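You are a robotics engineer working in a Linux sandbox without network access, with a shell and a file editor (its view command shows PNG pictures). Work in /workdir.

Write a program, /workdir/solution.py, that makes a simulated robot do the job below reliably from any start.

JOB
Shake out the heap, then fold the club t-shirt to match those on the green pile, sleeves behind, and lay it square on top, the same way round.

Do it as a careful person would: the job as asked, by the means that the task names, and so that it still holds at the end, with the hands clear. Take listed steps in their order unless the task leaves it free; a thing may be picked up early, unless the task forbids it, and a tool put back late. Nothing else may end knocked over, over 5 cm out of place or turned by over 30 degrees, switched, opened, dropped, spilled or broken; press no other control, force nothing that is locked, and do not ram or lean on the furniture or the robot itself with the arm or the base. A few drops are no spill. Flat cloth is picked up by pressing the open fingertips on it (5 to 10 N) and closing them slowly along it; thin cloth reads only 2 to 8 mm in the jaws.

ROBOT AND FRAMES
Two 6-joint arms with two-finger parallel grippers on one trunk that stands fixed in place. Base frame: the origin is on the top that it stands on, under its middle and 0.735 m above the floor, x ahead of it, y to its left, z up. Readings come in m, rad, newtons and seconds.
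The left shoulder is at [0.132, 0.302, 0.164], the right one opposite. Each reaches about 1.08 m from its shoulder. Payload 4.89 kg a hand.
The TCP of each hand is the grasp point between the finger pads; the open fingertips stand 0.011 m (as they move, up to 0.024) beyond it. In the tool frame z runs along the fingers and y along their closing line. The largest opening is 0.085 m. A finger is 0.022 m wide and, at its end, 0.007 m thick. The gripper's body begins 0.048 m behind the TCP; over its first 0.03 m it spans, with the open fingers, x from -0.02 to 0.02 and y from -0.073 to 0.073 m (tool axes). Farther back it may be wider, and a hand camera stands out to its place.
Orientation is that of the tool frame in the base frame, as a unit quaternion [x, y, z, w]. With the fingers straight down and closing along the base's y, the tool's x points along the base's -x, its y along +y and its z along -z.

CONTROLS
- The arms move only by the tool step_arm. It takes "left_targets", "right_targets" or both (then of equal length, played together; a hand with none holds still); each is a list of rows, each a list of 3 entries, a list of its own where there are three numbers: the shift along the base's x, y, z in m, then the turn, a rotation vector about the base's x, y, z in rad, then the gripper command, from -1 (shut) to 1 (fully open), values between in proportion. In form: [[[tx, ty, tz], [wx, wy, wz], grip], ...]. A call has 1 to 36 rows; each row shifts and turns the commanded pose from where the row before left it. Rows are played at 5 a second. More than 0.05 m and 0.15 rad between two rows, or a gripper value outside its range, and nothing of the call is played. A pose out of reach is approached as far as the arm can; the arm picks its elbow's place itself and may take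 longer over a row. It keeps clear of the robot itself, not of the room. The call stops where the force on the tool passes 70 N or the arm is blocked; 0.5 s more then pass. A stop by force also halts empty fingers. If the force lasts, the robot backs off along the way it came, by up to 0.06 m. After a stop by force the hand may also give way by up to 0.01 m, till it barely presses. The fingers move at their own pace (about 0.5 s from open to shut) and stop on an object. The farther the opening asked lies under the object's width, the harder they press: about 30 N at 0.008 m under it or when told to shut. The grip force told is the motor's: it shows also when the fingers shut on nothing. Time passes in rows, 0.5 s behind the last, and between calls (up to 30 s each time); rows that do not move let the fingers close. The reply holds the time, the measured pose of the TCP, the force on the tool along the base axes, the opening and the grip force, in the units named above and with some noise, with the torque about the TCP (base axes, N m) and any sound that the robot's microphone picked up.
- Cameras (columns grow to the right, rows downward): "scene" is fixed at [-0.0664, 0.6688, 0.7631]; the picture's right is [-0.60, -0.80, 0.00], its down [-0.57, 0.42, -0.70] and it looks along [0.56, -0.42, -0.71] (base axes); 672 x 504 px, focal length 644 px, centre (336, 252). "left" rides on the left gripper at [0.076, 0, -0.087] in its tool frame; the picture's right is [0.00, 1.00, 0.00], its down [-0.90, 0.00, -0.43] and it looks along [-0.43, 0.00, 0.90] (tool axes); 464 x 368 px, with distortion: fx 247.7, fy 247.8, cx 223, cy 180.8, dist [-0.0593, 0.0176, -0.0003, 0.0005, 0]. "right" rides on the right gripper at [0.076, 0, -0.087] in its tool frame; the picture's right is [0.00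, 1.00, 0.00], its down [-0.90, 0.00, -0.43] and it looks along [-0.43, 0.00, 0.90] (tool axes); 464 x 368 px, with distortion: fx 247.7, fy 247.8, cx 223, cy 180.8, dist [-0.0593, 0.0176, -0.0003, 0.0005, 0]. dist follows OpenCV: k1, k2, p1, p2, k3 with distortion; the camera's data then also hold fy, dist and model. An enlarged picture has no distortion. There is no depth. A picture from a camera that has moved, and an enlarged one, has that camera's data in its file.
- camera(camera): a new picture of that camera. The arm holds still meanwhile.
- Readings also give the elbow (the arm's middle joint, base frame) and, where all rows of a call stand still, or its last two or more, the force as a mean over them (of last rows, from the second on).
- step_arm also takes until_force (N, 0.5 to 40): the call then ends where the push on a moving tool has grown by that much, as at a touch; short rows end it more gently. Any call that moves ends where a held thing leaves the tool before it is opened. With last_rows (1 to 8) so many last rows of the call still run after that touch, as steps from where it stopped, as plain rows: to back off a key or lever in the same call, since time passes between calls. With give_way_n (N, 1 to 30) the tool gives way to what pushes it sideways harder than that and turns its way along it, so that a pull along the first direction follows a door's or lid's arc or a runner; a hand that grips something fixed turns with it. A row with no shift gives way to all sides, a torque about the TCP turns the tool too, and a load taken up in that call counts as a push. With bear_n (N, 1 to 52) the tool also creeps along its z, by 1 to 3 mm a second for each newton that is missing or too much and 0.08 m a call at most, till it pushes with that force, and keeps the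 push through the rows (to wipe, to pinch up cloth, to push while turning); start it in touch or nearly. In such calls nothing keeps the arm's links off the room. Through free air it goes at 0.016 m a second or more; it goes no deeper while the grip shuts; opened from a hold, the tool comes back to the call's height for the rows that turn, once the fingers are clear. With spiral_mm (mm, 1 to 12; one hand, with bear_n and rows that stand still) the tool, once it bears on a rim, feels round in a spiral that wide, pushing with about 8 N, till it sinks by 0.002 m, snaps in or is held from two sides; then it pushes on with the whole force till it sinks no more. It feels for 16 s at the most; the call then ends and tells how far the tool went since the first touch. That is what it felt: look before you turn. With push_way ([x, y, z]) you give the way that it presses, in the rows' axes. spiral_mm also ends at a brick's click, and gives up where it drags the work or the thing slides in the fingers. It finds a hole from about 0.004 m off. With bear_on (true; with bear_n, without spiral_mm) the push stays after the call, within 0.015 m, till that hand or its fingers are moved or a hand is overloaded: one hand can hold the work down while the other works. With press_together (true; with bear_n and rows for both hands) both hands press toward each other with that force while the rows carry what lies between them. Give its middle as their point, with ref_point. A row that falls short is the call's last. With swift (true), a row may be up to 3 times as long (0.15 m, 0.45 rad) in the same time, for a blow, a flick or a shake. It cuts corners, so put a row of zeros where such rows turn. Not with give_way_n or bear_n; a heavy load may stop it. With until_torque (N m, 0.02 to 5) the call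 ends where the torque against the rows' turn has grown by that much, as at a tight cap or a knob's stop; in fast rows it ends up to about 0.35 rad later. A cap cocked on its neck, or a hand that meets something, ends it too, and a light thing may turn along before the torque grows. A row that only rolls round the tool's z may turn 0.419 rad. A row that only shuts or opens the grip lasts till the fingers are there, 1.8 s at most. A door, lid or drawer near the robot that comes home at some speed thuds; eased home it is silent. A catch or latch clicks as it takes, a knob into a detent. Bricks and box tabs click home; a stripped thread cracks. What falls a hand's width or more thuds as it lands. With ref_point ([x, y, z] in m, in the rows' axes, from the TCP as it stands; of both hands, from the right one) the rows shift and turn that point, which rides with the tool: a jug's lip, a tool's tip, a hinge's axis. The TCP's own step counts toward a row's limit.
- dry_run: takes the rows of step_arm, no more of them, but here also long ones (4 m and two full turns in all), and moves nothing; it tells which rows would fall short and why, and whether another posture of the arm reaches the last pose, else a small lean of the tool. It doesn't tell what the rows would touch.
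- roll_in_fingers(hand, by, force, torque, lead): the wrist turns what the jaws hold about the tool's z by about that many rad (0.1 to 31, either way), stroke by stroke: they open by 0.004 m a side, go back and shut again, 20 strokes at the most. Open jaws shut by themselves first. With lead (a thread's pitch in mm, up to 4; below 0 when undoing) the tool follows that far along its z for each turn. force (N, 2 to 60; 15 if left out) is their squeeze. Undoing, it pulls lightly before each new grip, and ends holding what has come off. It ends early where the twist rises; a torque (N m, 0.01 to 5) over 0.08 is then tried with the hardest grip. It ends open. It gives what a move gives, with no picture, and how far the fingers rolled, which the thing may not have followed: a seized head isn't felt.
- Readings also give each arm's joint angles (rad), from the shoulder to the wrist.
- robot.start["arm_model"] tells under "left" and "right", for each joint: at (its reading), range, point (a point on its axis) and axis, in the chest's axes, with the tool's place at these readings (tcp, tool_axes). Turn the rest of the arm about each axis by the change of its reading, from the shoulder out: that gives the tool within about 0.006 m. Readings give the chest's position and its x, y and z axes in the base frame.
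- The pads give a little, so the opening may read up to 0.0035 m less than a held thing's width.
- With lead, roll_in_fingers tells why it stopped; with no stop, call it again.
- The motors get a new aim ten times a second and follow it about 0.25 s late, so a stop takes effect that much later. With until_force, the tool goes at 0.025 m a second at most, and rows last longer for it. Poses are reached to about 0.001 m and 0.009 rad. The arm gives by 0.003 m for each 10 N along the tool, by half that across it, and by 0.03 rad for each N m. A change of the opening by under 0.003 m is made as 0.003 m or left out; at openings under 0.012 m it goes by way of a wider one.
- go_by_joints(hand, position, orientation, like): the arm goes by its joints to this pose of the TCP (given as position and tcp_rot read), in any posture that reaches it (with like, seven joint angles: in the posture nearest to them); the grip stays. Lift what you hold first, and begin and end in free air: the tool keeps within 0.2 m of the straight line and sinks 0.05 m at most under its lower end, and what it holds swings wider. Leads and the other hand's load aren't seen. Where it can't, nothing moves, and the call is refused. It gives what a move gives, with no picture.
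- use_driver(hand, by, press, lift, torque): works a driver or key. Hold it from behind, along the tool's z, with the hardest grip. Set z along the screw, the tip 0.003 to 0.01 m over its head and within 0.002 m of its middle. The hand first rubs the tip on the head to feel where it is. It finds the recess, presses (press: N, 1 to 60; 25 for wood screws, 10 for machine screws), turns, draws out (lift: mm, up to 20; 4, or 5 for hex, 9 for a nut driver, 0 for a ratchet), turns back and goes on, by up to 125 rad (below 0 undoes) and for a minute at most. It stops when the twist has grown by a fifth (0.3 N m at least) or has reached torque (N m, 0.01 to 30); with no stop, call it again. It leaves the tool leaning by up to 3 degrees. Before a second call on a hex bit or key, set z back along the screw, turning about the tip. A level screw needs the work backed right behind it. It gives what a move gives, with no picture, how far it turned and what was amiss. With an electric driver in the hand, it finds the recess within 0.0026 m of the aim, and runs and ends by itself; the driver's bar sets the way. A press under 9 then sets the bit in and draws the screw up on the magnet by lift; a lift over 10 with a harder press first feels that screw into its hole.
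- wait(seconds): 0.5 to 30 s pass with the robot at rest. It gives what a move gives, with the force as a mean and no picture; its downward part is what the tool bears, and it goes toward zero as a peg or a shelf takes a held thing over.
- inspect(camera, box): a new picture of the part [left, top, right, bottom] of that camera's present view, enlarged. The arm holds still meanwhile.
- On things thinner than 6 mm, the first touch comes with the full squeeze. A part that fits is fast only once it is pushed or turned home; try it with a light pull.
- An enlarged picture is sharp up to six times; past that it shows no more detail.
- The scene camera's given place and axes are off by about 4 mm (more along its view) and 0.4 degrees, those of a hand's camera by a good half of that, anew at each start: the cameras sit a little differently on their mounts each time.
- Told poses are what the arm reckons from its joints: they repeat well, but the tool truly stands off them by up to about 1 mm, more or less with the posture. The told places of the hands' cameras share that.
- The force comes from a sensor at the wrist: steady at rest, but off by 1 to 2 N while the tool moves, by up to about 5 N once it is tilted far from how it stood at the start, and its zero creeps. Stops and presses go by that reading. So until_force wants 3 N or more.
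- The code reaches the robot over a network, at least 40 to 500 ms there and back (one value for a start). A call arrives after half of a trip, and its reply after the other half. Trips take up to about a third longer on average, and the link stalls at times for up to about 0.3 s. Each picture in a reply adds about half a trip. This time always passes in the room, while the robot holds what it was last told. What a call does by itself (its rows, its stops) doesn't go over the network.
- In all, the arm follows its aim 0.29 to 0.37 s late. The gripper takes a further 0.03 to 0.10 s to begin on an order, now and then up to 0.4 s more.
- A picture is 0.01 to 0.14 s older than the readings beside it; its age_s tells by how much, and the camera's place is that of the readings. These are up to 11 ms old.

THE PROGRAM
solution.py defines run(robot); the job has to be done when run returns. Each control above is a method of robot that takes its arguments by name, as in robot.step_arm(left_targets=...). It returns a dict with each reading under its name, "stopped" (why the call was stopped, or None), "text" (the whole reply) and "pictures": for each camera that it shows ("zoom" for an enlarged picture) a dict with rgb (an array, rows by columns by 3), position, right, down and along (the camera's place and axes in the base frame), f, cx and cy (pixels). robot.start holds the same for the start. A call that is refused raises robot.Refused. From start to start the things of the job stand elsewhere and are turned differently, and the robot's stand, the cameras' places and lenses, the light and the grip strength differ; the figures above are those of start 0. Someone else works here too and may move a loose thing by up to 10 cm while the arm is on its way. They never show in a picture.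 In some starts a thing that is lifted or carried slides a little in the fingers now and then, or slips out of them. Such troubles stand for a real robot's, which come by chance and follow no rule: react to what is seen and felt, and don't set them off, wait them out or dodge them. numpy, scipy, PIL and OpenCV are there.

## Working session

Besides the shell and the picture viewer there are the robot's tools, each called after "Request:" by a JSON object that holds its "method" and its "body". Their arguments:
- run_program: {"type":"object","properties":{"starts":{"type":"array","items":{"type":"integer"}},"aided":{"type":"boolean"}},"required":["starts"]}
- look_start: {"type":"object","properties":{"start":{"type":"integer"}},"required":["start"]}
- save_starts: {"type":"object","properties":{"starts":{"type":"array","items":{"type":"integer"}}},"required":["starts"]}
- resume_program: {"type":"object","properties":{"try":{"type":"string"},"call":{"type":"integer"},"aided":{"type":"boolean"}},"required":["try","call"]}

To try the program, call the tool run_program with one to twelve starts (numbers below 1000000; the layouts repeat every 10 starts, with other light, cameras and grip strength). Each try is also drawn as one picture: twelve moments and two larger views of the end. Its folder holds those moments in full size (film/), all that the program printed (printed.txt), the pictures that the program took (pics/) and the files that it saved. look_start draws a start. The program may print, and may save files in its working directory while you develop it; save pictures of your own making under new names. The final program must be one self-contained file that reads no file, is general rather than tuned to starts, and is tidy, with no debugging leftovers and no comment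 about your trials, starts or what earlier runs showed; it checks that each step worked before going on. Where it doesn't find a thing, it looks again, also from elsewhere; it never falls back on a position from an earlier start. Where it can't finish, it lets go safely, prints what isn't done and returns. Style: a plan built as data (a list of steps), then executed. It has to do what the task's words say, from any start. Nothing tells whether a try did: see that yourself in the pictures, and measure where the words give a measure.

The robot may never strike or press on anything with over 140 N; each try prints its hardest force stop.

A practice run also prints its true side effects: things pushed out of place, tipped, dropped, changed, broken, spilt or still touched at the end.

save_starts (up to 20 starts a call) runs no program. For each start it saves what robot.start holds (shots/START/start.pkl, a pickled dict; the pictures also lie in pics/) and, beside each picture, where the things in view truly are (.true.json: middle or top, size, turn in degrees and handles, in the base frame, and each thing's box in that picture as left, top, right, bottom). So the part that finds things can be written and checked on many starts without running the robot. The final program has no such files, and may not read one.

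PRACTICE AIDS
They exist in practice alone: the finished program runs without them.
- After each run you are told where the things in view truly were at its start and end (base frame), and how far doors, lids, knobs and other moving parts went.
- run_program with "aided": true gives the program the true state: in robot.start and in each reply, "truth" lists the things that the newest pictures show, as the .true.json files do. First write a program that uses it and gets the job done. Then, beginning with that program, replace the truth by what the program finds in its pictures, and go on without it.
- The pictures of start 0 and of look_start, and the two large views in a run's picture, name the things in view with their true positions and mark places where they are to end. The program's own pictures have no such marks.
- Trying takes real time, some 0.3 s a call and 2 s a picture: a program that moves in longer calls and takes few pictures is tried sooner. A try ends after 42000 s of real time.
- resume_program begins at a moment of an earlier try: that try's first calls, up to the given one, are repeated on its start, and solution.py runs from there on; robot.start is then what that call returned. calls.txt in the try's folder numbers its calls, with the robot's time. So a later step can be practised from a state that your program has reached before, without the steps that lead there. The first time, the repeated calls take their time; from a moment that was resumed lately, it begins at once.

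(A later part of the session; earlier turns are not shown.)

```bash
cd /workdir && cat dev/core.py dev/prim.py dev/mock.py dev/mk.sh dev/kin.py dev/tops.py dev/show.py dev/mont.py solution.py
```

```text
import numpy as np, cv2, time, pickle, os
from scipy import ndimage as ndi
from scipy.spatial.transform import Rotation as Rot
from lib import log, r3, start_no, project, rays, on_plane, tri, Count
from vis import green, blobs, outline, tips

HANDS = ('left', 'right')
SIDE = {'left': 1, 'right': -1}
OTHER = {'left': 'right', 'right': 'left'}
BASE = {'left': np.array([0.06, 0.42]), 'right': np.array([0.06, -0.42])}
DOWN = Rot.from_quat([0, 1, 0, 0])
UP = np.array([0.0, 0.0, 1.0])
STILL = np.zeros(3)
OPEN, SHUT = 0.085, 0.0
WINDOW_X = -0.328
SHELF_CORNER = np.array([-0.255, -0.56])

def unit(v):
    v = np.asarray(v, float)
    return v / max(np.linalg.norm(v), 1e-9)
def wrap(a, period=360): return (a + period / 2) % period - period / 2
def ang(v): return np.degrees(np.arctan2(v[1], v[0]))
def dirv(a): return np.array([np.cos(np.radians(a)), np.sin(np.radians(a))])
def norm(v): return float(np.linalg.norm(v))

def heading(hand, p):
    d = np.asarray(p, float)[:2] - BASE[hand]
    return ang(d) + SIDE[hand] * np.degrees(np.arcsin(min(1, 0.133 / norm(d))))

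def pose(p, yaw, lean=(0, 0), opening=SHUT):
    return np.array([*p, yaw, *lean, opening], float)

def rotation(q):
    return Rot.from_rotvec(np.radians([-q[5], q[4], 0])) * Rot.from_euler('z', q[3], degrees=True) * DOWN

def fingers(q): return rotation(q).apply(UP)

def changed(q, by=(0, 0, 0), z=None, opening=None):
    q = q.copy(); q[:3] += by
    if z is not None: q[2] = z
    if opening is not None: q[6] = opening
    return q

def read_pose(hand, reply, opening):
    p, turn = np.array(reply[hand + '_position']), Rot.from_quat(reply[hand + '_tcp_rot'])
    back = -turn.apply(UP)
    lean = np.degrees(np.arccos(np.clip(back[2], -1, 1))) * unit(back[:2])
    yaw = ang(-(Rot.from_rotvec(np.radians([lean[1], -lean[0], 0])) * turn).apply([1, 0, 0]))
    ahead = heading(hand, p + 0.242 * back)
    return pose(p, ahead + wrap(yaw - ahead), lean, opening)

def elbow_room(hand, q):
    """The elbow's distance from the window and the shelves, and the way the arm points."""
    along = fingers(q); wrist = q[:3] - 0.242 * along
    out = np.r_[dirv(heading(hand, wrist)), 0]; across = np.cross(UP, out)
    joint = wrist - 0.1 * unit(np.cross(along, across)) - np.r_[BASE[hand], 0.164]
    reach = np.hypot(joint @ out, joint[2])
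    rise = np.arctan2(joint[2], joint @ out) + np.arccos(np.clip((0.027 + reach ** 2) / (0.85 * reach), -1, 1))
    ends = BASE[hand] + 0.425 * np.cos(rise) * out[:2] - SIDE[hand] * np.outer([0, 0.147], across[:2])
    shelves = np.linalg.norm(np.maximum(ends - SHELF_CORNER, 0), axis=1)
    return min(ends[:, 0].min() - WINDOW_X, shelves.min()), out[:2]

FREE=[0]
def made_safe(hand, q):
    """The pose with the wrist leant off the arm's own base and the elbow off the window."""
    q = q.copy(); away = q[:2] - BASE[hand]
    least = (0.25 - norm(away)) * 260 - 600 * max(0, q[2] - 0.2) - FREE[0]
    q[4:6] += max(0, least - q[4:6] @ unit(away)) * unit(away)
    for _ in range(60):
        room, out = elbow_room(hand, q)
        if room > 0.125: break
        q[4:6] += out
    while q[0] - 0.242 * fingers(q)[0] < WINDOW_X + 0.10 and q[4] < 40: q[4] += 1
    return q

def jaw_yaw(hand, p, closing, prefer=None):
    near = heading(hand, p) if prefer is None else prefer
    return near + wrap(closing - 90 - near, 180)

def pointing(hand, p, tilt=0, opening=SHUT, turn=0):
    yaw = heading(hand, p) + turn
    return pose(p, yaw, -tilt * dirv(yaw), opening)

def camera_pose(place, yaw, pitch):
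    q = pose(place, yaw, (25.5 - pitch) * dirv(yaw), OPEN)
    return changed(q, -rotation(q).apply([0.076, 0, -0.087]))

def tip_length(opening): return np.sqrt(0.0572 ** 2 - (opening / 2 - 0.005) ** 2) - 0.0332

class Rig:
    def __init__(s, robot):
        s.r = Count(robot); st = robot.start
        if 'left_position' not in st: st = s.r.wait(seconds=0.5)
        s.at = {h: read_pose(h, st, st[h + '_opening'] if st[h + '_opening'] > 0.012 else SHUT) for h in HANDS}
        s.last = st; s.truth = st.get('truth'); s.t0 = time.time()
    def rows(s, rows, tag='rows', **options):
        targets = {h + '_targets': [[list(map(float, a)), list(map(float, w)), float(np.clip(2 * o / OPEN - 1, -1, 1))] for a, w, o in v] for h, v in rows.items()}
        s.last = r = s.r.step_arm(**targets, **options); s.truth = r.get('truth')
        for h, v in rows.items(): s.at[h] = read_pose(h, r, v[-1][2])
        log(f"[c{s.r.n} {time.time()-s.t0:.0f}s {r['time_s']}] {tag}", 'STOP ' + str(r['stopped'])[:90] if r['stopped'] else '', *[f"{h[0]}:{r3(s.at[h][:3])}{np.round(s.at[h][3:6]).astype(int).tolist()} F{r[h+'_contact_force']} o{r[h+'_opening']}".replace(', ', ',').replace('0.', '.') for h in rows])
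        return r
    def move(s, *stations, step=0.046, tag='move', **options):
        """Each station gives a pose for one hand or both; the hands pass them together."""
        hands = [h for h in HANDS if any(h in st for st in stations)]
        now = {h: s.at[h] for h in hands}; sent = dict(now); rows = {h: [] for h in hands}
        for station in stations:
            goal = {h: station.get(h, now[h]) for h in hands}
            t = np.linspace(0, 1, 101)[1:]
            fine = {h: [made_safe(h, now[h] + k * (goal[h] - now[h])) for k in t] for h in hands}
            for h in hands:
                gap = sent[h] - made_safe(h, now[h])
                fine[h] = [sent[h]] + [q + gap * (1 - k) for q, k in zip(fine[h], t)]
            cost = np.max([np.maximum(np.linalg.norm(np.diff(np.array(f)[:, :3], axis=0), axis=1) / step,
                                      [(rotation(b) * rotation(a).inv()).magnitude() / 0.14 for a, b in zip(f, f[1:])]) for f in fine.values()], axis=0)
            cost = np.r_[0, np.cumsum(cost + 1e-6)]; n = int(np.ceil(cost[-1]))
            for k in np.interp(cost[-1] * np.arange(1, n + 1) / n, cost, np.arange(101)):
                for h in hands:
                    i = min(int(k), 99); q = fine[h][i] + (k - i) * (fine[h][i + 1] - fine[h][i])
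                    rows[h].append((q[:3] - sent[h][:3], (rotation(q) * rotation(sent[h]).inv()).as_rotvec(), q[6])); sent[h] = q
            now = goal
        for i in range(0, len(rows[hands[0]]), 36):
            r = s.rows({h: v[i:i + 36] for h, v in rows.items()}, tag, **options)
            if r['stopped']:
                if 'blocked' in r['stopped']: raise RuntimeError('blocked')
                break
        for h in hands:
            e = norm(s.at[h][:3] - sent[h][:3]); a = (rotation(s.at[h]) * rotation(sent[h]).inv()).magnitude()
            if e > 0.005 or a > 0.05: log('   SHORT', h, round(e, 3), round(a, 3), [t[:200] for t in r['text'].split('\n') if 'row' in t])
        return r
    def each(s, hands, **change): return {h: changed(s.at[h], **change) for h in hands}
    def pic(s, cam):
        r = s.r.camera(camera=cam); s.truth = r.get('truth'); s.tell('pic ' + cam); return r['pictures'][cam]
    def tell(s, tag=''):
        t = s.shirt()
        log('   ', tag, *([str(t.get(k)).replace(', ', ',').replace('0.', '.') for k in ('own_corners', 'neck', 'lies_open', 'top_z')] if t else []))
    def shirt(s):
        for t in s.truth or []:
            if 'club' in t['name']: return t
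from vis import *
Z3=np.zeros(3); UP=np.array([0,0,1.])
W,L,SPAN,VS=0.355,0.48,0.52,0.40
def wrap(a,period=360): return (a+period/2)%period-period/2
def ang(v): return np.degrees(np.arctan2(v[1],v[0]))
def dirv(a): return np.array([np.cos(np.radians(a)),np.sin(np.radians(a))])
def leaning(h,p,yaw,lean=(0,0)):
    """yawed vertical tool whose wrist leans by the vector lean (degrees); leans off its own base when near"""
    d=np.asarray(p,float)[:2]-BASE[h]; r=np.linalg.norm(d); lean=np.array(lean,float); d=d/r
    need=(0.25-r)*260-lean@d
    if need>0: lean=lean+need*d
    return Rot.from_rotvec(np.radians([-lean[1],lean[0],0]))*orient(yaw)
def jaw_yaw(h,p,close_deg,prefer=None):
    n=heading(h,p) if prefer is None else prefer
    return n+wrap(close_deg-90-n,180)
def pinch(b,force=7,n=5,shift=None,z=0.003,**op):
    b.move(step=0.04,tag='down',**{h:([*b.p[h][:2],ext(o)+z+0.003],) for h,o in op.items()})
    sh=shift or {}
    b.rows('press',dict(bear_n=force),**{h:[(Z3,Z3,gcmd(o))]*3+[(np.r_[sh.get(h,(0,0)),0]/n,Z3,gcmd(o*(1-(i+1)/n))) for i in range(n)] for h,o in op.items()})
HOLD=np.array([0.35,0.24,0.80])
def hang_pose(h):
    p=HOLD*[1,SIDE[h],1]; return p,natural(h,p,38)
def view_pose(h,z=0.36):
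    q=HOLD*[1,-SIDE[h],0]+[0,0,z]; R=orient(heading(h,q)-18*SIDE[h],-70)
    return q-0.2*R.apply(UP),R
def shake(b,hands,amp=(0,0,-0.12),n=2,k=1,rest=1):
    a=np.array(amp,float)
    b.rows('shake',dict(swift=True),**{h:([(a,Z3,-1)]*k+[(Z3,Z3,-1)]*rest+[(-a,Z3,-1)]*k+[(Z3,Z3,-1)]*rest)*n for h in hands})
def lowest(pic,top):
    m=green(pic['rgb']); v,u=np.mgrid[:m.shape[0],:m.shape[1]]
    d=rays(pic,np.stack([u,v],-1)); c=pic['position']; n=unit(np.r_[(top-c)[:2],0])
    P=c+d*(((top-c)@n)/np.maximum(d@n,1e-3))[...,None]
    off=np.linalg.norm((P-top)[...,:2],axis=-1)
    bs=blobs(m&(off<0.15)&(P[...,2]>0.0))
    if not bs: return None
    bl=max(bs,key=lambda k:(k&(off<0.08)).sum())
    z=np.where(bl,P[...,2],9); sel=z<z.min()+0.008
    q=P[sel].mean(0); q[2]=z.min(); return q,c,unit(q-c)
def take_lowest(b,h,tilt=70,up=0.016):
    top=b.p[OTHER[h]]
    a=lowest(b.pic(h),top); q=a[0]
    R=natural(h,q,tilt); zt=R.apply(UP); b.move(**{h:(q-0.12*zt-[0,0,0.02],R,1)})
    c=lowest(b.pic(h),top); x,e=tri([a[1],c[1]],[a[2],c[2]]); log('    tip',r3(a[0]),r3(c[0]),r3(x),round(e,4))
    x=c[1]+c[2]*((x-c[1])@c[2])
    if e>0.004 or np.linalg.norm((x-top)[:2])>0.1: log('    doubtful tip')
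    g=x+[0,0,up]
    b.path(step=0.035,tag='take',**{h:[(g-0.06*zt,R),(g+0.002*zt,R),(None,None,-1),(None,None,-1),(None,None,-1)]})
    b.tell('taken'); return np.linalg.norm(g-top)
def top_pose(h):
    return cam_pose([0.40,0.17*SIDE[h],0.5],0,-9)
def top_pics(b,tag,zoom=False):
    b.move(tag='top',**{h:(*top_pose(h),1) for h in HANDS})
    P=[b.pic(h) for h in HANDS]
    pickle.dump((P,b.shirt()),open(f'top_{b.r.n:03d}_{tag}.pkl','wb'))
    return P
def two(w,x=0.33,z=0.58,tilt=10,y=0):
    return {h:(np.array([x,y+SIDE[h]*w/2,z]),orient(-90*SIDE[h],-tilt)) for h in HANDS}
def ways(*poses): return {h:[s[h] for s in poses] for h in poses[0]}
def let_go(b,away,o=0.03):
    b.path(tag='letgo',**{h:[(None,None,gcmd(o)),(None,None),(b.p[h]+np.r_[0.012*a,0.015],),(b.p[h]+np.r_[0.025*a,0.05],),(b.p[h]+np.r_[0.025*a,0.14],)] for h,a in away.items()})
import sys,os,pickle,numpy as np,cv2
sys.path.insert(0,'/workdir/dev')
from lib import *
from kin import *
class Mock:
    class Refused(Exception): pass
    def __init__(s,n):
        s.n=n; s.start=pickle.load(open(f'/workdir/shots/{n%10}/start.pkl','rb')); st=s.start
        s.q={h:np.array(st[h+'_joint angles']) for h in HANDS}; s.o={h:0.085 for h in HANDS}; s.t=0; s.npic=0; s.hang=0.47
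    def reply(s):
        r={'stopped':None,'text':'chest axes','time_s':round(s.t,1),'pictures':{}}
        for h in HANDS:
            P,Q,pts,_=fk(h,s.q[h]); r.update({h+'_position':P.tolist(),h+'_tcp_rot':Rot.from_matrix(Q).as_quat().tolist(),h+'_contact_force':[0,0,0],h+'_opening':round(s.o[h],4),h+'_finger_force':0,h+'_joint angles':s.q[h].tolist()})
        H=[h for h in HANDS if s.o[h]<0.02]
        top=max([np.array(r[h+'_position']) for h in H],key=lambda p:p[2]) if H else np.array([0.3,0,0.7]); s.top=top
        if getattr(s,'fake',None) is not None: r['truth']=[{'name':'green club t-shirt','own_corners':s.fake,'neck':s.fake[0],'lies_open':0}]
        else: r['truth']=[{'name':'green club t-shirt','top_z':0,'corners':[r3(top)]*4,'own_corners':[r3(top),r3(top+[0.08,0.05,-0.33]),r3(top+[-0.05,0,-0.4]),r3(top+[0,0,-s.hang])],'neck':r3(top),'lies_open':0}]
        return r
    def step_arm(s,left_targets=None,right_targets=None,**o):
        k=3 if o.get('swift') else 1
        T={h:v for h,v in (('left',left_targets),('right',right_targets)) if v}
        assert len({len(v) for v in T.values()})==1
        cur={h:(lambda r:[r[0],Rot.from_matrix(r[1])])(fk(h,s.q[h])) for h in T}; worst={h:[0,0] for h in T}; near={}
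        rows=next(iter(T.values())); assert 1<=len(rows)<=36
        for i in range(len(rows)):
            for h in T:
                t,w,g=T[h][i]
                assert np.linalg.norm(t)<=0.05*k+1e-9 and -1<=g<=1,(t,g)
                assert np.linalg.norm(w)<=0.15*k+1e-9 or (np.linalg.norm(w)<=0.419 and np.linalg.norm(t)==0),w
                cur[h]=[cur[h][0]+t,Rot.from_rotvec(w)*cur[h][1]]; q,e=ik(h,*cur[h],s.q[h]); worst[h]=[max(worst[h][0],e),max(worst[h][1],np.abs(q-s.q[h]).max())]; s.q[h]=q; s.o[h]=max(0.004,(g+1)/2*0.085)
            for n,v in clearances(s.q,s.o).items():
                if v<(0.005 if 'window' in n else 0.012 if 'table' in n else 0.025): near[n]=min(near.get(n,1),round(float(v),3))
        for h in T:
            if worst[h][0]>0.003 or worst[h][1]>0.4*k: log('   MOCK',h,'err %.3f jump %.2f'%tuple(worst[h]))
        if near: log('   MOCK near',near)
        s.t+=0.2*len(rows)+0.8; return s.reply()
    def wait(s,seconds): s.t+=seconds+0.3; return s.reply()
    def camera(s,camera):
        s.t+=0.4; r=s.reply(); s.npic+=1
        if s.npic==1: p=load(f'/workdir/runs/006_start{s.n}/pics/002_left.png')
        else:
            p=dict(s.start['pictures'][camera]); p['rgb']=np.full_like(p['rgb'],120)
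            if camera!='scene':
                P,Q,_,_=fk(camera,s.q[camera]); p.update(position=P+Q@[0.076,0,-0.087],right=Q@[0,1,0],down=Q@[-0.9025,0,-0.4305],along=Q@[-0.4305,0,0.9025])
                for z in np.arange(0,s.hang,0.004):
                    uv,d=project(p,s.top-[0,0,z])
                    if d>0.05 and np.abs(uv).max()<900: cv2.circle(p['rgb'],tuple(int(v) for v in uv),int(min(z,s.hang-z)*0.3*248/d)+1,(25,70,45),-1)
        r['pictures']={camera:p}; return r
    def inspect(s,camera,box):
        r=s.camera(camera); r['pictures']={'zoom':r['pictures'][camera]}; return r
if __name__=='__main__':
    import importlib.util
    n=int(sys.argv[1]); os.environ['START']=str(n); os.makedirs('/tmp/mock',exist_ok=True); os.chdir('/tmp/mock')
    if os.path.exists('log.txt'): os.remove('log.txt')
    sp=importlib.util.spec_from_file_location('solution','/workdir/solution.py'); m=importlib.util.module_from_spec(sp); sp.loader.exec_module(m)
    m.run(Mock(n))
#!/bin/bash
for n in "$@"; do echo == $n; python3 /workdir/dev/mock.py $n 2>&1 | tail -5; grep -A1 MOCK /tmp/mock/log.txt | grep -v '^    pic' | grep -v '^--' | sed 's/F\[0, 0, 0\]//g; s/ff0//g; s/0s real, //' | cut -c1-260;  done
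import numpy as np, pickle
from scipy.spatial.transform import Rotation as Rot
M=pickle.load(open('/workdir/shots/0/start.pkl','rb'))['arm_model']
CH=np.array([0,0,0.164])
IDX=[0,1,3,4,5,6]
def fk(h,q):
    m=M[h]; R=np.eye(3); t=np.zeros(3); pts=[];axs=[]
    for i in IDX:
        p=np.array(m['point'][i])+CH; a=np.array(m['axis'][i]); a=a/np.linalg.norm(a)
        pts.append(R@p+t); axs.append(R@a)
        Q=Rot.from_rotvec(a*(q[i]-m['at'][i])).as_matrix()
        t=t+R@(p-Q@p); R=R@Q
    return R@(np.array(m['tcp'])+CH)+t, R@np.array(m['tool_axes']).T, np.array(pts), np.array(axs)
def ik(h,p,R,q0=None,it=60):
    q=np.array(M[h]['at'] if q0 is None else q0,float); Rm=R.as_matrix()
    rg=np.array(M[h]['range'])
    for _ in range(it):
        P,Q,pts,axs=fk(h,q)
        e=np.r_[p-P,0.3*Rot.from_matrix(Rm@Q.T).as_rotvec()]
        if np.linalg.norm(e)<1e-4: break
        J=np.r_[np.cross(axs,P-pts).T,0.3*axs.T]
        d=J.T@np.linalg.solve(J@J.T+1e-4*np.eye(6),e); d*=min(1,0.3/np.abs(d).max())
        q[IDX]+=d; q=np.clip(q,rg[:,0],rg[:,1])
    return q,np.linalg.norm(e)
def follow(h,poses,q0=None,verbose=True):
    q=np.array(M[h]['at'] if q0 is None else q0,float); P,Q,_,_=fk(h,q); Q=Rot.from_matrix(Q)
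    for p,R in poses:
        p=np.array(p,float); w=(R*Q.inv()).as_rotvec(); n=int(max(np.linalg.norm(p-P)/0.045,np.linalg.norm(w)/0.14))+1; worst=0;jump=0
        for i in range(1,n+1):
            q2,e=ik(h,P+(p-P)*i/n,Rot.from_rotvec(w*i/n)*Q,q); worst=max(worst,e); jump=max(jump,np.abs(q2-q).max()); q=q2
        P,Q=p,R
        if verbose:
            pts=fk(h,q)[2]
            print(h,np.round(p,2),'q',np.round(q[IDX],2),'err %.3f/%.3f jump %.2f'%(e,worst,jump),'elbow',np.round(pts[2],2),'w1',np.round(pts[3],2),'w2',np.round(pts[5],2))
    return q
def capsules(h,q,o=0.085):
    P,Q,pts,axs=fk(h,q); off=(pts[1]-pts[0])/np.linalg.norm(pts[1]-pts[0]); x,y,z=Q.T; C=P-0.242*z
    return {'base':(pts[0]*[1,1,0],pts[0]+[0,0,0.02],0.068),'shoulder':(pts[0],pts[0]+0.15*off,0.065),'upper':(pts[1],pts[2]+0.131*off,0.055),'elbow':(pts[2],pts[2]+0.152*off,0.064),
      'fore':(pts[2],pts[3],0.045),'w1':(pts[3]-0.015*off,pts[4],0.045),'w2':(pts[4]+0.2*(pts[4]-C),C,0.045),'hand':(C-0.02*z,P-0.10*z,0.044),
      'knuckle':(P-0.066*z-(0.046+o*0.1)*y,P-0.066*z+(0.046+o*0.1)*y,0.02),'cam':(P+0.08*x-0.10*z,P+0.05*x-0.12*z,0.027),'box':(P-0.04*x-0.115*z,P-0.03*x-0.115*z,0.027)}
FIX={'mastfoot':(np.array([0,0,0.]),np.array([0,0,0.03]),0.05),'bracket':(np.array([-0.07,0,0.105]),np.array([0.055,0,0.105]),0.026),'mast':(np.array([0,0,0.12]),np.array([-0.14,0,0.8]),0.018)}
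def cdist(a,b):
    t=np.linspace(0,1,16)[:,None]; A=a[0]+(a[1]-a[0])*t; d=b[1]-b[0]
    s=np.clip((A-b[0])@d/(d@d),0,1)[:,None]; return np.linalg.norm(A-b[0]-s*d,axis=1).min()-a[2]-b[2]
def clearances(q,o):
    C={h:capsules(h,q[h],o[h]) for h in q}; out={}
    for h in C:
        for n,c in C[h].items():
            if n in('base','shoulder'): continue
            out[f'{h}.{n}-window']=min(c[0][0],c[1][0])-c[2]+0.275
            if max(c[0][2],c[1][2])>0.3: out[f'{h}.{n}-windowshelf']=np.linalg.norm(np.maximum(np.array(c[:2])[:,:2]-[-0.255,-0.56],0),axis=1).min()-c[2]-0.05
            out[f'{h}.{n}-table']=min(c[0][2],c[1][2])-c[2]+(0.008 if n=='knuckle' else 0) if min(c[0][0],c[1][0])-c[2]<0.467 else 1
            for m,f in FIX.items(): out[f'{h}.{n}-{m}']=cdist(c,f)
            if n in('hand','knuckle','cam','box','w2'):
                for m in('base','shoulder','upper')+(('fore',) if n!='w2' else ()): out[f'{h}.{n}-{m}']=cdist(c,C[h][m])
    for n,c in C['left'].items():
        for m,d in C['right'].items(): out[f'L.{n}-R.{m}']=cdist(c,d)
    return out
import sys,glob,pickle; sys.path.insert(0,'/workdir/dev')
from lib import *
def comp(P,x0=-0.15,x1=0.53,y0=-0.42,y1=0.42,res=0.002):
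    out=[]
    for p in P:
        p=dict(p); rgb=p['rgb'].copy(); v,u=np.mgrid[:368,:464]
        fing=(v>214)&((u<140)|(u>300))|(v>335); rgb[fing]=0; p['rgb']=rgb; out.append(ortho(p,x0,x1,y0,y1,res,0.003))
    n=out[0].shape[1]; left=np.arange(n)[None,:]>n/2; ok=[cv2.erode((o.max(2)>0).astype('u1'),np.ones((3,3),'u1'))>0 for o in out]
    use0=ok[0]&(left|~ok[1]); return np.where(use0[...,None],out[0],out[1])
if __name__=='__main__':
    res=float(sys.argv[1]); cols=int(sys.argv[2]); ims=[]
    for f in sys.argv[3:]:
        P,t=pickle.load(open(f,'rb')); im=comp(P,res=res)[...,::-1].copy()
        im=np.clip(im*(150/np.median(im[...,1][im[...,1]>0])),0,255).astype('u1')
        for i,c in enumerate((t['own_corners']+[t['neck']]) if t else []):
            u=(int((c[1]+.42)/res),int((c[0]+.15)/res)); cv2.circle(im,u,2,(0,0,255),-1); cv2.putText(im,str(i),u,0,0.4,(0,255,255))
        cv2.putText(im,f.split('/')[-2]+' '+f.split('/')[-1][4:-4],(3,12),0,0.45,(255,0,0)); ims.append(im)
    while len(ims)%cols: ims.append(ims[0]*0)
    cv2.imwrite('/workdir/m.png',np.vstack([np.hstack(ims[i:i+cols]) for i in range(0,len(ims),cols)]))
import sys,cv2,numpy as np,glob
# show.py RUN N [COLS]: last N pictures, brightened, upright
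run,n=sys.argv[1],int(sys.argv[2]); cols=int(sys.argv[3]) if len(sys.argv)>3 else 4
import json
ims=[]
for f in sorted(glob.glob(f'/workdir/runs/{run}/pics/*.png'))[-n:]:
    im=cv2.imread(f); j=json.load(open(f[:-4]+'.json')); im=cv2.resize(im,(464,368))
    if j['down'][2]>0.7: im=im[::-1,::-1]
    im=np.clip(255*(im/np.percentile(im,97))**0.7*0.9,0,255).astype('u1').copy(); cv2.putText(im,f.split('/')[-1][:-4],(3,14),0,0.5,(0,255,255)); ims.append(im)
while len(ims)%cols: ims.append(ims[0]*0)
cv2.imwrite('/workdir/m.png',np.vstack([np.hstack(ims[i:i+cols]) for i in range(0,len(ims),cols)]))
import sys
from PIL import Image, ImageDraw
def mont(files,out,cols=3,w=None):
    ims=[Image.open(f).convert('RGB') for f in files]
    if w: ims=[i.resize((w,int(i.height*w/i.width)),Image.LANCZOS) for i in ims]
    W=max(i.width for i in ims);H=max(i.height for i in ims)
    M=Image.new('RGB',(W*min(cols,len(ims)),H*((len(ims)+cols-1)//cols)))
    for k,(i,f) in enumerate(zip(ims,files)):
        M.paste(i,(W*(k%cols),H*(k//cols)))
        ImageDraw.Draw(M).text((W*(k%cols)+3,H*(k//cols)+3),f.split('/')[-1] if '/pics/' in f or '/film/' in f else '/'.join(f.split('/')[-2:]),fill=(255,255,0))
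    M.save(out)
if __name__=='__main__':
    mont(sys.argv[3:],'/workdir/m.png',int(sys.argv[1]),int(sys.argv[2]) or None)
import sys; sys.path.insert(0,'/workdir/dev')
from s4 import *
def run(robot):
    b=Rig(robot); A=np.array; b.move(dict(right=changed(top_pose("right"),(0,-0.2,0))))
    b.move(dict(left=pose([0.36,0.5,0.38],10,(20,0),OPEN)))
    c,a=pile_view(b,[0,0]) or (A([0.057,0.632]),2); home,ha=c,a
    m=A([0.335,0.70]); shove(b,c,a,m,5,0,0,lambda p:np.interp(p[0],[-0.13,0.0,0.12,0.2],[8,20,22,0]),off=(0,0.012)); c,a=pile_view(b,m) or (m,3)
    m=A([0.345,0.15]); shove(b,c,a,m,0,-90,-90); c,a=pile_view(b,m) or (m,0)
    m=A([0.345,home[1]+0.01]); shove(b,c,a,m,0,90,-90,lambda p:10); c,a=pile_view(b,m) or (m,0)
    shove(b,c,a,home,ha,180,0,lambda p:20); pile_view(b,[0,0])
    print('real',round(time.time()-b.t0),'calls',b.r.n)
```

```bash
cd /workdir && cat /tmp/t4.py; echo ------; cat /tmp/t5.py; ls runs; cat dev/lib.py
```

```text
import sys,pickle,glob,time; sys.path.insert(0,'/tmp')
from mv import *
ims=[]
for f in sorted(glob.glob('/workdir/runs/011_start*/top_*diag.pkl')+glob.glob('/workdir/runs/011_start*/top_*flat.pkl')+glob.glob('/workdir/runs/01[234]_start*/top_*near.pkl')):
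    P,t=pickle.load(open(f,'rb')); t0=time.time(); sh=shapes(P,0.003)[0]; C=np.array(t['own_corners'])[:,:2]
    im=np.dstack([sh.mask*90]*3).astype('u1'); print(f[14:],'area %.3f'%sh.area)
    for s in (1,-1):
        parts=[SHIRT[k] for k in (('cuff',s),('shoulder',s),('neck',1),('neck',-1))]
        for fr in sh.search(parts)[:2]:
            F={k:sh.follows(v,fr) for k,v in SHIRT.items()}
            if F['cuff',s]+F['shoulder',s]<1.2: continue
            S=fr.place(SLEEVE_CORNER*[s,1]); H=fr.place(HEM_CORNER*[s,1]); k=np.argmin(np.linalg.norm(C-S,axis=1))
            h=sh.corner(H,fr.axes.T@[s,-1],0.1)
            print('   ',s,round(fr.angle),' '.join(f"{n}{F[n,s]:.1f}/{F[n,-s]:.1f}" for n in ('cuff','shoulder','neck','seam','hem')),'S->',k,round(norm(C[k]-S),3),'H err',round(norm(C[3-k]-H),3),None if h is None else (round(norm(h-C[3-k]),3),round(sh.tip(h)[0],2)),'print',round(1e4*sh.white_area(fr,(-0.09,0.22),(0.09,0.39))),'out %.3f'%np.mean(np.abs(fr.local(sh.points)-[0,0.24]).__gt__([0.29,0.26]).any(1)))
            for v in SHIRT.values():
                for p in fr.place(v[0]):
                    c=((p-CORNER)/CELL).astype(int); cv2.circle(im,(int(c[1]),int(c[0])),1,(0,255,0) if s>0 else (0,128,255),-1)
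    cv2.putText(im,f[18:-4],(40,80),0,0.6,(255,255,255)); ims.append(im[60:420,30:460])
print(time.time()-t0)
while len(ims)%6: ims.append(ims[0]*0)
cv2.imwrite('/workdir/m.png',cv2.resize(np.vstack([np.hstack(ims[i:i+6]) for i in range(0,len(ims),6)]),None,fx=0.6,fy=0.6,interpolation=cv2.INTER_AREA))
------
import sys,pickle,glob,time; sys.path.insert(0,'/tmp')
from mv import *
r3=lambda a:np.round(np.asarray(a,float),3).tolist()
def poly(sh,fr,eps=1.3):
    c=max(cv2.findContours(sh.mask.astype('u1'),cv2.RETR_EXTERNAL,cv2.CHAIN_APPROX_NONE)[0],key=len)
    p=cv2.approxPolyDP(c,eps,True)[:,0,::-1]*CELL+CORNER; return np.round(1000*fr.local(p)).astype(int).tolist()
for f in sorted(glob.glob('/workdir/runs/01[234]_start*/top_*near.pkl')+glob.glob('/workdir/runs/011_start[035]/top_049*')):
    P,t=pickle.load(open(f,'rb')); sh=shapes(P,0.003)[0]; C=np.array(t['own_corners'])[:,:2]; s=1
    fr=sh.search([SHIRT[k] for k in (('cuff',s),('shoulder',s),('neck',1),('neck',-1))])[0]
    fr=sh.fit([v for k,v in SHIRT.items() if k[1]==s or k[0] in('neck','hem')],fr)
    F={k:sh.follows(v,fr) for k,v in SHIRT.items()}
    print(f[14:],round(fr.angle,1),r3(fr.origin),' '.join(f"{n}{F[n,s]:.1f}/{F[n,-s]:.1f}" for n in ('cuff','shoulder','neck','seam','hem')),'truth',r3(fr.local(C)),r3(fr.local(t['neck'][:2])))
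    print('    corners',r3(fr.local(sh.corner(fr.place(HEM_CORNER*[s,1]),fr.axes.T@[s,-1],0.04))),r3(fr.local(sh.corner(fr.place(SLEEVE_CORNER*[s,1]),fr.axes.T@[s,0.2],0.04))),poly(sh,fr))
for f in sorted(glob.glob('/workdir/runs/01[234]_start*/top_*far.pkl')+glob.glob('/workdir/runs/01[34]_start*/top_*half.pkl')+glob.glob('/workdir/runs/01[34]_start*/top_*turned.pkl')):
    P,t=pickle.load(open(f,'rb')); sh=shapes(P,0.008)[0]; fr,w,l=sh.box(0 if 'turn' in f else -95)
    print(f[14:],round(fr.angle,1),r3(fr.origin),r3([w,l]),'fill %.2f'%(sh.area/w/l),'neck',r3(fr.local(t['neck'][:2])),poly(sh,fr))
ims=[]
for f in sorted(glob.glob('/workdir/runs/022*/pile_*.pkl')+glob.glob('/workdir/runs/011*/pile_076.pkl')):
    p,T=pickle.load(open(f,'rb')); T=[t for t in T if 'folded' in t['name']]; t=max(T,key=lambda t:t['centre'][2]); tr=Frame(t['centre'][:2],t['yaw']-90)
    sh=min(shapes([p],0.025),key=lambda s:norm(s.centre-tr.origin)); fr=sh.fit(PILE.values(),sh.box(0)[0])
    print(f[14:],r3(tr.origin),tr.angle,'fit',r3(tr.local(fr.origin)),round(fr.angle-tr.angle,1),[round(sh.follows(v,fr),2) for v in PILE.values()],'white',r3(tr.local(sh.white).mean(0)),len(sh.white)*.04,'\n    ',poly(sh,tr))
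002_start1
003_start7
004_start7
005_start7
006_start0
006_start1
006_start10
006_start11
006_start2
006_start3
006_start4
006_start5
006_start6
006_start7
006_start8
006_start9
007_start0
007_start1
007_start3
007_start5
007_start8
007_start9
008_start0
008_start1
008_start3
008_start4
008_start5
008_start8
009_start0
009_start1
009_start3
009_start4
009_start5
009_start8
010_start0
010_start17
011_start0
011_start1
011_start3
011_start4
011_start5
011_start8
012_start0
013_start0
014_start0
015_start0
016_start0
017_start0
018_start0
019_start0
020_start0
021_start0
022_start0
import numpy as np, time, pickle, os, cv2, json
from scipy.spatial.transform import Rotation as Rot
DOWN = Rot.from_quat([0,1,0,0])
HANDS=('left','right')
def orient(yaw=0, tilt=0, roll=0):
    """tilt>0: fingers lean back toward -x (before yaw); roll: about tool z"""
    return Rot.from_euler('z', yaw, degrees=True)*Rot.from_euler('y', tilt, degrees=True)*DOWN*Rot.from_euler('z',roll,degrees=True)
def frame(z,x):
    z=np.array(z,float); z/=np.linalg.norm(z); x=np.array(x,float); x-=z*(x@z); x/=np.linalg.norm(x)
    return Rot.from_matrix(np.c_[x,np.cross(z,x),z])
def project(pic,P):
    d=np.asarray(P,float)-pic['position']
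    z=d@pic['along']; x=d@pic['right']/z; y=d@pic['down']/z
    if 'dist' in pic:
        k1,k2,p1,p2,k3=pic['dist']; r=x*x+y*y; s=1+k1*r+k2*r*r+k3*r**3
        x,y=x*s+2*p1*x*y+p2*(r+2*x*x), y*s+p1*(r+2*y*y)+2*p2*x*y
    return np.stack([pic['cx']+pic['f']*x, pic['cy']+pic.get('fy',pic['f'])*y],-1), z
def rays(pic,uv):
    uv=np.asarray(uv,float)
    x0=(uv[...,0]-pic['cx'])/pic['f']; y0=(uv[...,1]-pic['cy'])/pic.get('fy',pic['f']); x,y=x0,y0
    if 'dist' in pic:
        k1,k2,p1,p2,k3=pic['dist']
        for _ in range(8):
            r=x*x+y*y; s=1+k1*r+k2*r*r+k3*r**3
            x,y=(x0-2*p1*x*y-p2*(r+2*x*x))/s,(y0-p1*(r+2*y*y)-2*p2*x*y)/s
    d=x[...,None]*pic['right']+y[...,None]*pic['down']+pic['along']
    return d/np.linalg.norm(d,axis=-1,keepdims=True)
def on_plane(pic,uv,z=0):
    d=rays(pic,uv); return pic['position']+d*((z-pic['position'][2])/d[...,2])[...,None]
def ortho(pic,x0=-0.3,x1=0.55,y0=-0.6,y1=0.9,res=0.002,z=0):
    X,Y=np.meshgrid(np.arange(x0,x1,res),np.arange(y0,y1,res),indexing='ij')
    uv,d=project(pic,np.stack([X,Y,np.full_like(X,z)],-1)); uv[d<0.02]=-10
    return cv2.remap(pic['rgb'],uv[...,0].astype('f4'),uv[...,1].astype('f4'),cv2.INTER_LINEAR)
def load(png):
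    p={k:(np.array(v) if isinstance(v,list) else v) for k,v in json.load(open(png[:-4]+'.json')).items()}
    p['rgb']=cv2.imread(png)[...,::-1].copy(); return p
def r3(a): return np.round(np.asarray(a,float),3).tolist()
class Count:
    def __init__(s,r): s.raw=r; s.n=0; s.start=r.start
    def __getattr__(s,k):
        f=getattr(s.raw,k)
        def g(**kw):
            s.n+=1; return f(**kw)
        return g
class Bot:
    def __init__(s, robot):
        s.r=robot=Count(robot); st=robot.start
        if 'left_position' not in st: st=robot.wait(seconds=0.5)
        s.p={};s.R={}; s.sync(st,HANDS)
        s.g={h:(1 if st[h+'_opening']>0.07 else -1) for h in HANDS}
        s.t0=time.time()
    def sync(s,r,hands):
        s.last=r; s.truth=r.get('truth')
        for h in hands:
            s.p[h]=np.array(r[h+'_position']); s.R[h]=Rot.from_quat(r[h+'_tcp_rot'])
    def say(s,tag,hands):
        r=s.last
        log(f"[c{s.r.n} {time.time()-s.t0:.0f}s {r['time_s']}] {tag}", 'STOP '+str(r['stopped'])[:90] if r['stopped'] else '', *[f"{h[0]}:{r3(r[h+'_position'])} F{r[h+'_contact_force']} o{r[h+'_opening']}".replace(', ',',').replace('0.','.') for h in hands])
    def rows(s,tag='rows',opts=None,**rows):
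        kw={h+'_targets':[[list(map(float,a)),list(map(float,b)),float(np.clip(g,-1,1))] for a,b,g in v] for h,v in rows.items()}
        r=s.r.step_arm(**kw,**(opts or {})); s.sync(r,rows); 
        for h,v in rows.items(): s.g[h]=v[-1][2]
        s.say(tag,rows); return r
    def path(s,step=0.045,rstep=0.14,opts=None,tag='move',**ways):
        """ways: hand -> list of (p,R[,grip])"""
        rows={h:[] for h in ways}; cur={h:(s.p[h],s.R[h],s.g[h]) for h in ways}
        for k in range(len(next(iter(ways.values())))):
            n=1; nxt={}
            for h,w in ways.items():
                g=w[k]; p=cur[h][0] if g[0] is None else np.array(g[0],float); R=cur[h][1] if len(g)<2 or g[1] is None else g[1]
                nxt[h]=(p,R,g[2] if len(g)>2 else cur[h][2])
                n=max(n,int(np.ceil(np.linalg.norm(p-cur[h][0])/step)),int(np.ceil((R*cur[h][1].inv()).magnitude()/rstep)))
            for h in ways:
                for i in range(n):
                    rows[h].append(((nxt[h][0]-cur[h][0])/n,(nxt[h][1]*cur[h][1].inv()).as_rotvec()/n,cur[h][2]+(nxt[h][2]-cur[h][2])*(i+1)/n))
            cur=nxt
        N=len(next(iter(rows.values())))
        for i in range(0,N,36):
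            r=s.rows(tag,opts,**{h:v[i:i+36] for h,v in rows.items()})
            if r['stopped']: break
        for h in ways:
            e=np.linalg.norm(s.p[h]-cur[h][0]); a=(s.R[h]*cur[h][1].inv()).magnitude()
            if e>0.005 or a>0.05: log('   SHORT',h,round(e,3),round(a,3))
        return r
    def move(s,step=0.045,rstep=0.14,opts=None,tag='move',**goals):
        return s.path(step,rstep,opts,tag,**{h:[g] for h,g in goals.items()})
    def grip(s,n=1,opts=None,**g):
        return s.rows('grip',opts,**{h:[((0,0,0),(0,0,0),s.g[h]+(v-s.g[h])*(i+1)/n) for i in range(n)] for h,v in g.items()})
    def pic(s,cam):
        r=s.r.camera(camera=cam); s.truth=r.get('truth'); s.tell('pic '+cam); return r['pictures'][cam]
    def zoom(s,cam,box):
        r=s.r.inspect(camera=cam,box=[int(v) for v in box]); return r['pictures']['zoom']
    def tell(s,tag=''):
        t=s.shirt()
        log('   ',tag,*([str(t.get(k)).replace(', ',',').replace('0.','.') for k in ('own_corners','neck','lies_open')] if t else []))
    def shirt(s):
        for t in s.truth or []:
            if 'club' in t['name']: return t

BASE={'left':np.array([0.06,0.42]),'right':np.array([0.06,-0.42])}
SIDE={'left':1,'right':-1}
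OTHER={'left':'right','right':'left'}
def heading(h,p):
    d=np.asarray(p,float)[:2]-BASE[h]
    return np.degrees(np.arctan2(d[1],d[0])+SIDE[h]*np.arcsin(min(1,0.133/np.linalg.norm(d))))
def natural(h,p,tilt=0,roll=0):
    return orient(heading(h,p),-tilt,roll)
def cam_pose(c,yaw,pitch):
    """camera at c looking toward azimuth yaw, pitch degrees up from straight down"""
    R=orient(yaw,-(pitch-25.5)); return np.array(c,float)-R.apply([0.076,0,-0.087]),R
def ext(o):
    return 0.024-0.0572+np.sqrt(0.0572**2-(o/2-0.005)**2)
def gcmd(o): return float(np.clip(o/0.085*2-1,-1,1))
def unit(v): v=np.asarray(v,float); return v/np.linalg.norm(v)
def tri(ps,ds):
    A=sum(np.eye(3)-np.outer(d,d) for d in ds); bb=sum((np.eye(3)-np.outer(d,d))@p for p,d in zip(ps,ds))
    x=np.linalg.solve(A,bb); return x,max(np.linalg.norm(np.cross(x-p,d)) for p,d in zip(ps,ds))
LOG=None
def log(*a):
    global LOG
    if LOG is None: LOG=open('log.txt','a')
    print(*a,file=LOG,flush=True)
def start_no():
    import re
    return int(os.environ.get('START') or re.search(r'start(\d+)',os.getcwd()).group(1))
```

```bash
cd /workdir && ls runs/011_start*/top_*.pkl && python3 dev/tops.py 0.003 6 $(ls runs/011_start*/top_*diag.pkl) $(ls runs/011_start*/top_*flat.pkl) && grep -h -E "^(D|w|side|face)" runs/011_start*/log.txt | tr '\n' ';'
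```

```text
runs/011_start0/top_023_diag.pkl
runs/011_start0/top_036_flat.pkl
runs/011_start0/top_049_flat.pkl
runs/011_start1/top_023_diag.pkl
runs/011_start1/top_036_flat.pkl
runs/011_start1/top_049_flat.pkl
runs/011_start1/top_057_side.pkl
runs/011_start1/top_065_side.pkl
runs/011_start1/top_074_half.pkl
runs/011_start3/top_023_diag.pkl
runs/011_start3/top_036_flat.pkl
runs/011_start3/top_049_flat.pkl
runs/011_start3/top_057_side.pkl
runs/011_start3/top_065_side.pkl
runs/011_start3/top_074_half.pkl
runs/011_start4/top_030_diag.pkl
runs/011_start4/top_043_flat.pkl
runs/011_start5/top_023_diag.pkl
runs/011_start5/top_036_flat.pkl
runs/011_start5/top_049_flat.pkl
runs/011_start5/top_057_side.pkl
runs/011_start5/top_065_side.pkl
runs/011_start5/top_074_half.pkl
runs/011_start8/top_030_diag.pkl
D 0.463;D 0.522;w 0.589;side left has hem 188;w 0.407;face down False;side left has hem 98;w 0.407;face down True;D 0.474;D 0.504;w 0.54;side left has hem 57;w 0.398;face down False;side left has hem 71;w 0.401;face down False;D 0.469;D 0.534;w 0.589;side left has hem 115;w 0.408;face down False;side left has hem 102;w 0.407;face down True;D 0.438;D 0.461;w 0.5;D 0.5;w 0.534;side right has hem 110;w 0.373;face down True;D 0.474;D 0.533;w 0.587;side left has hem 188;w 0.38;face down False;side left has hem 106;w 0.407;face down True;D 0.474;D 0.499;w 0.524;D 0.514;w 0.532;side left has hem 62;
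```

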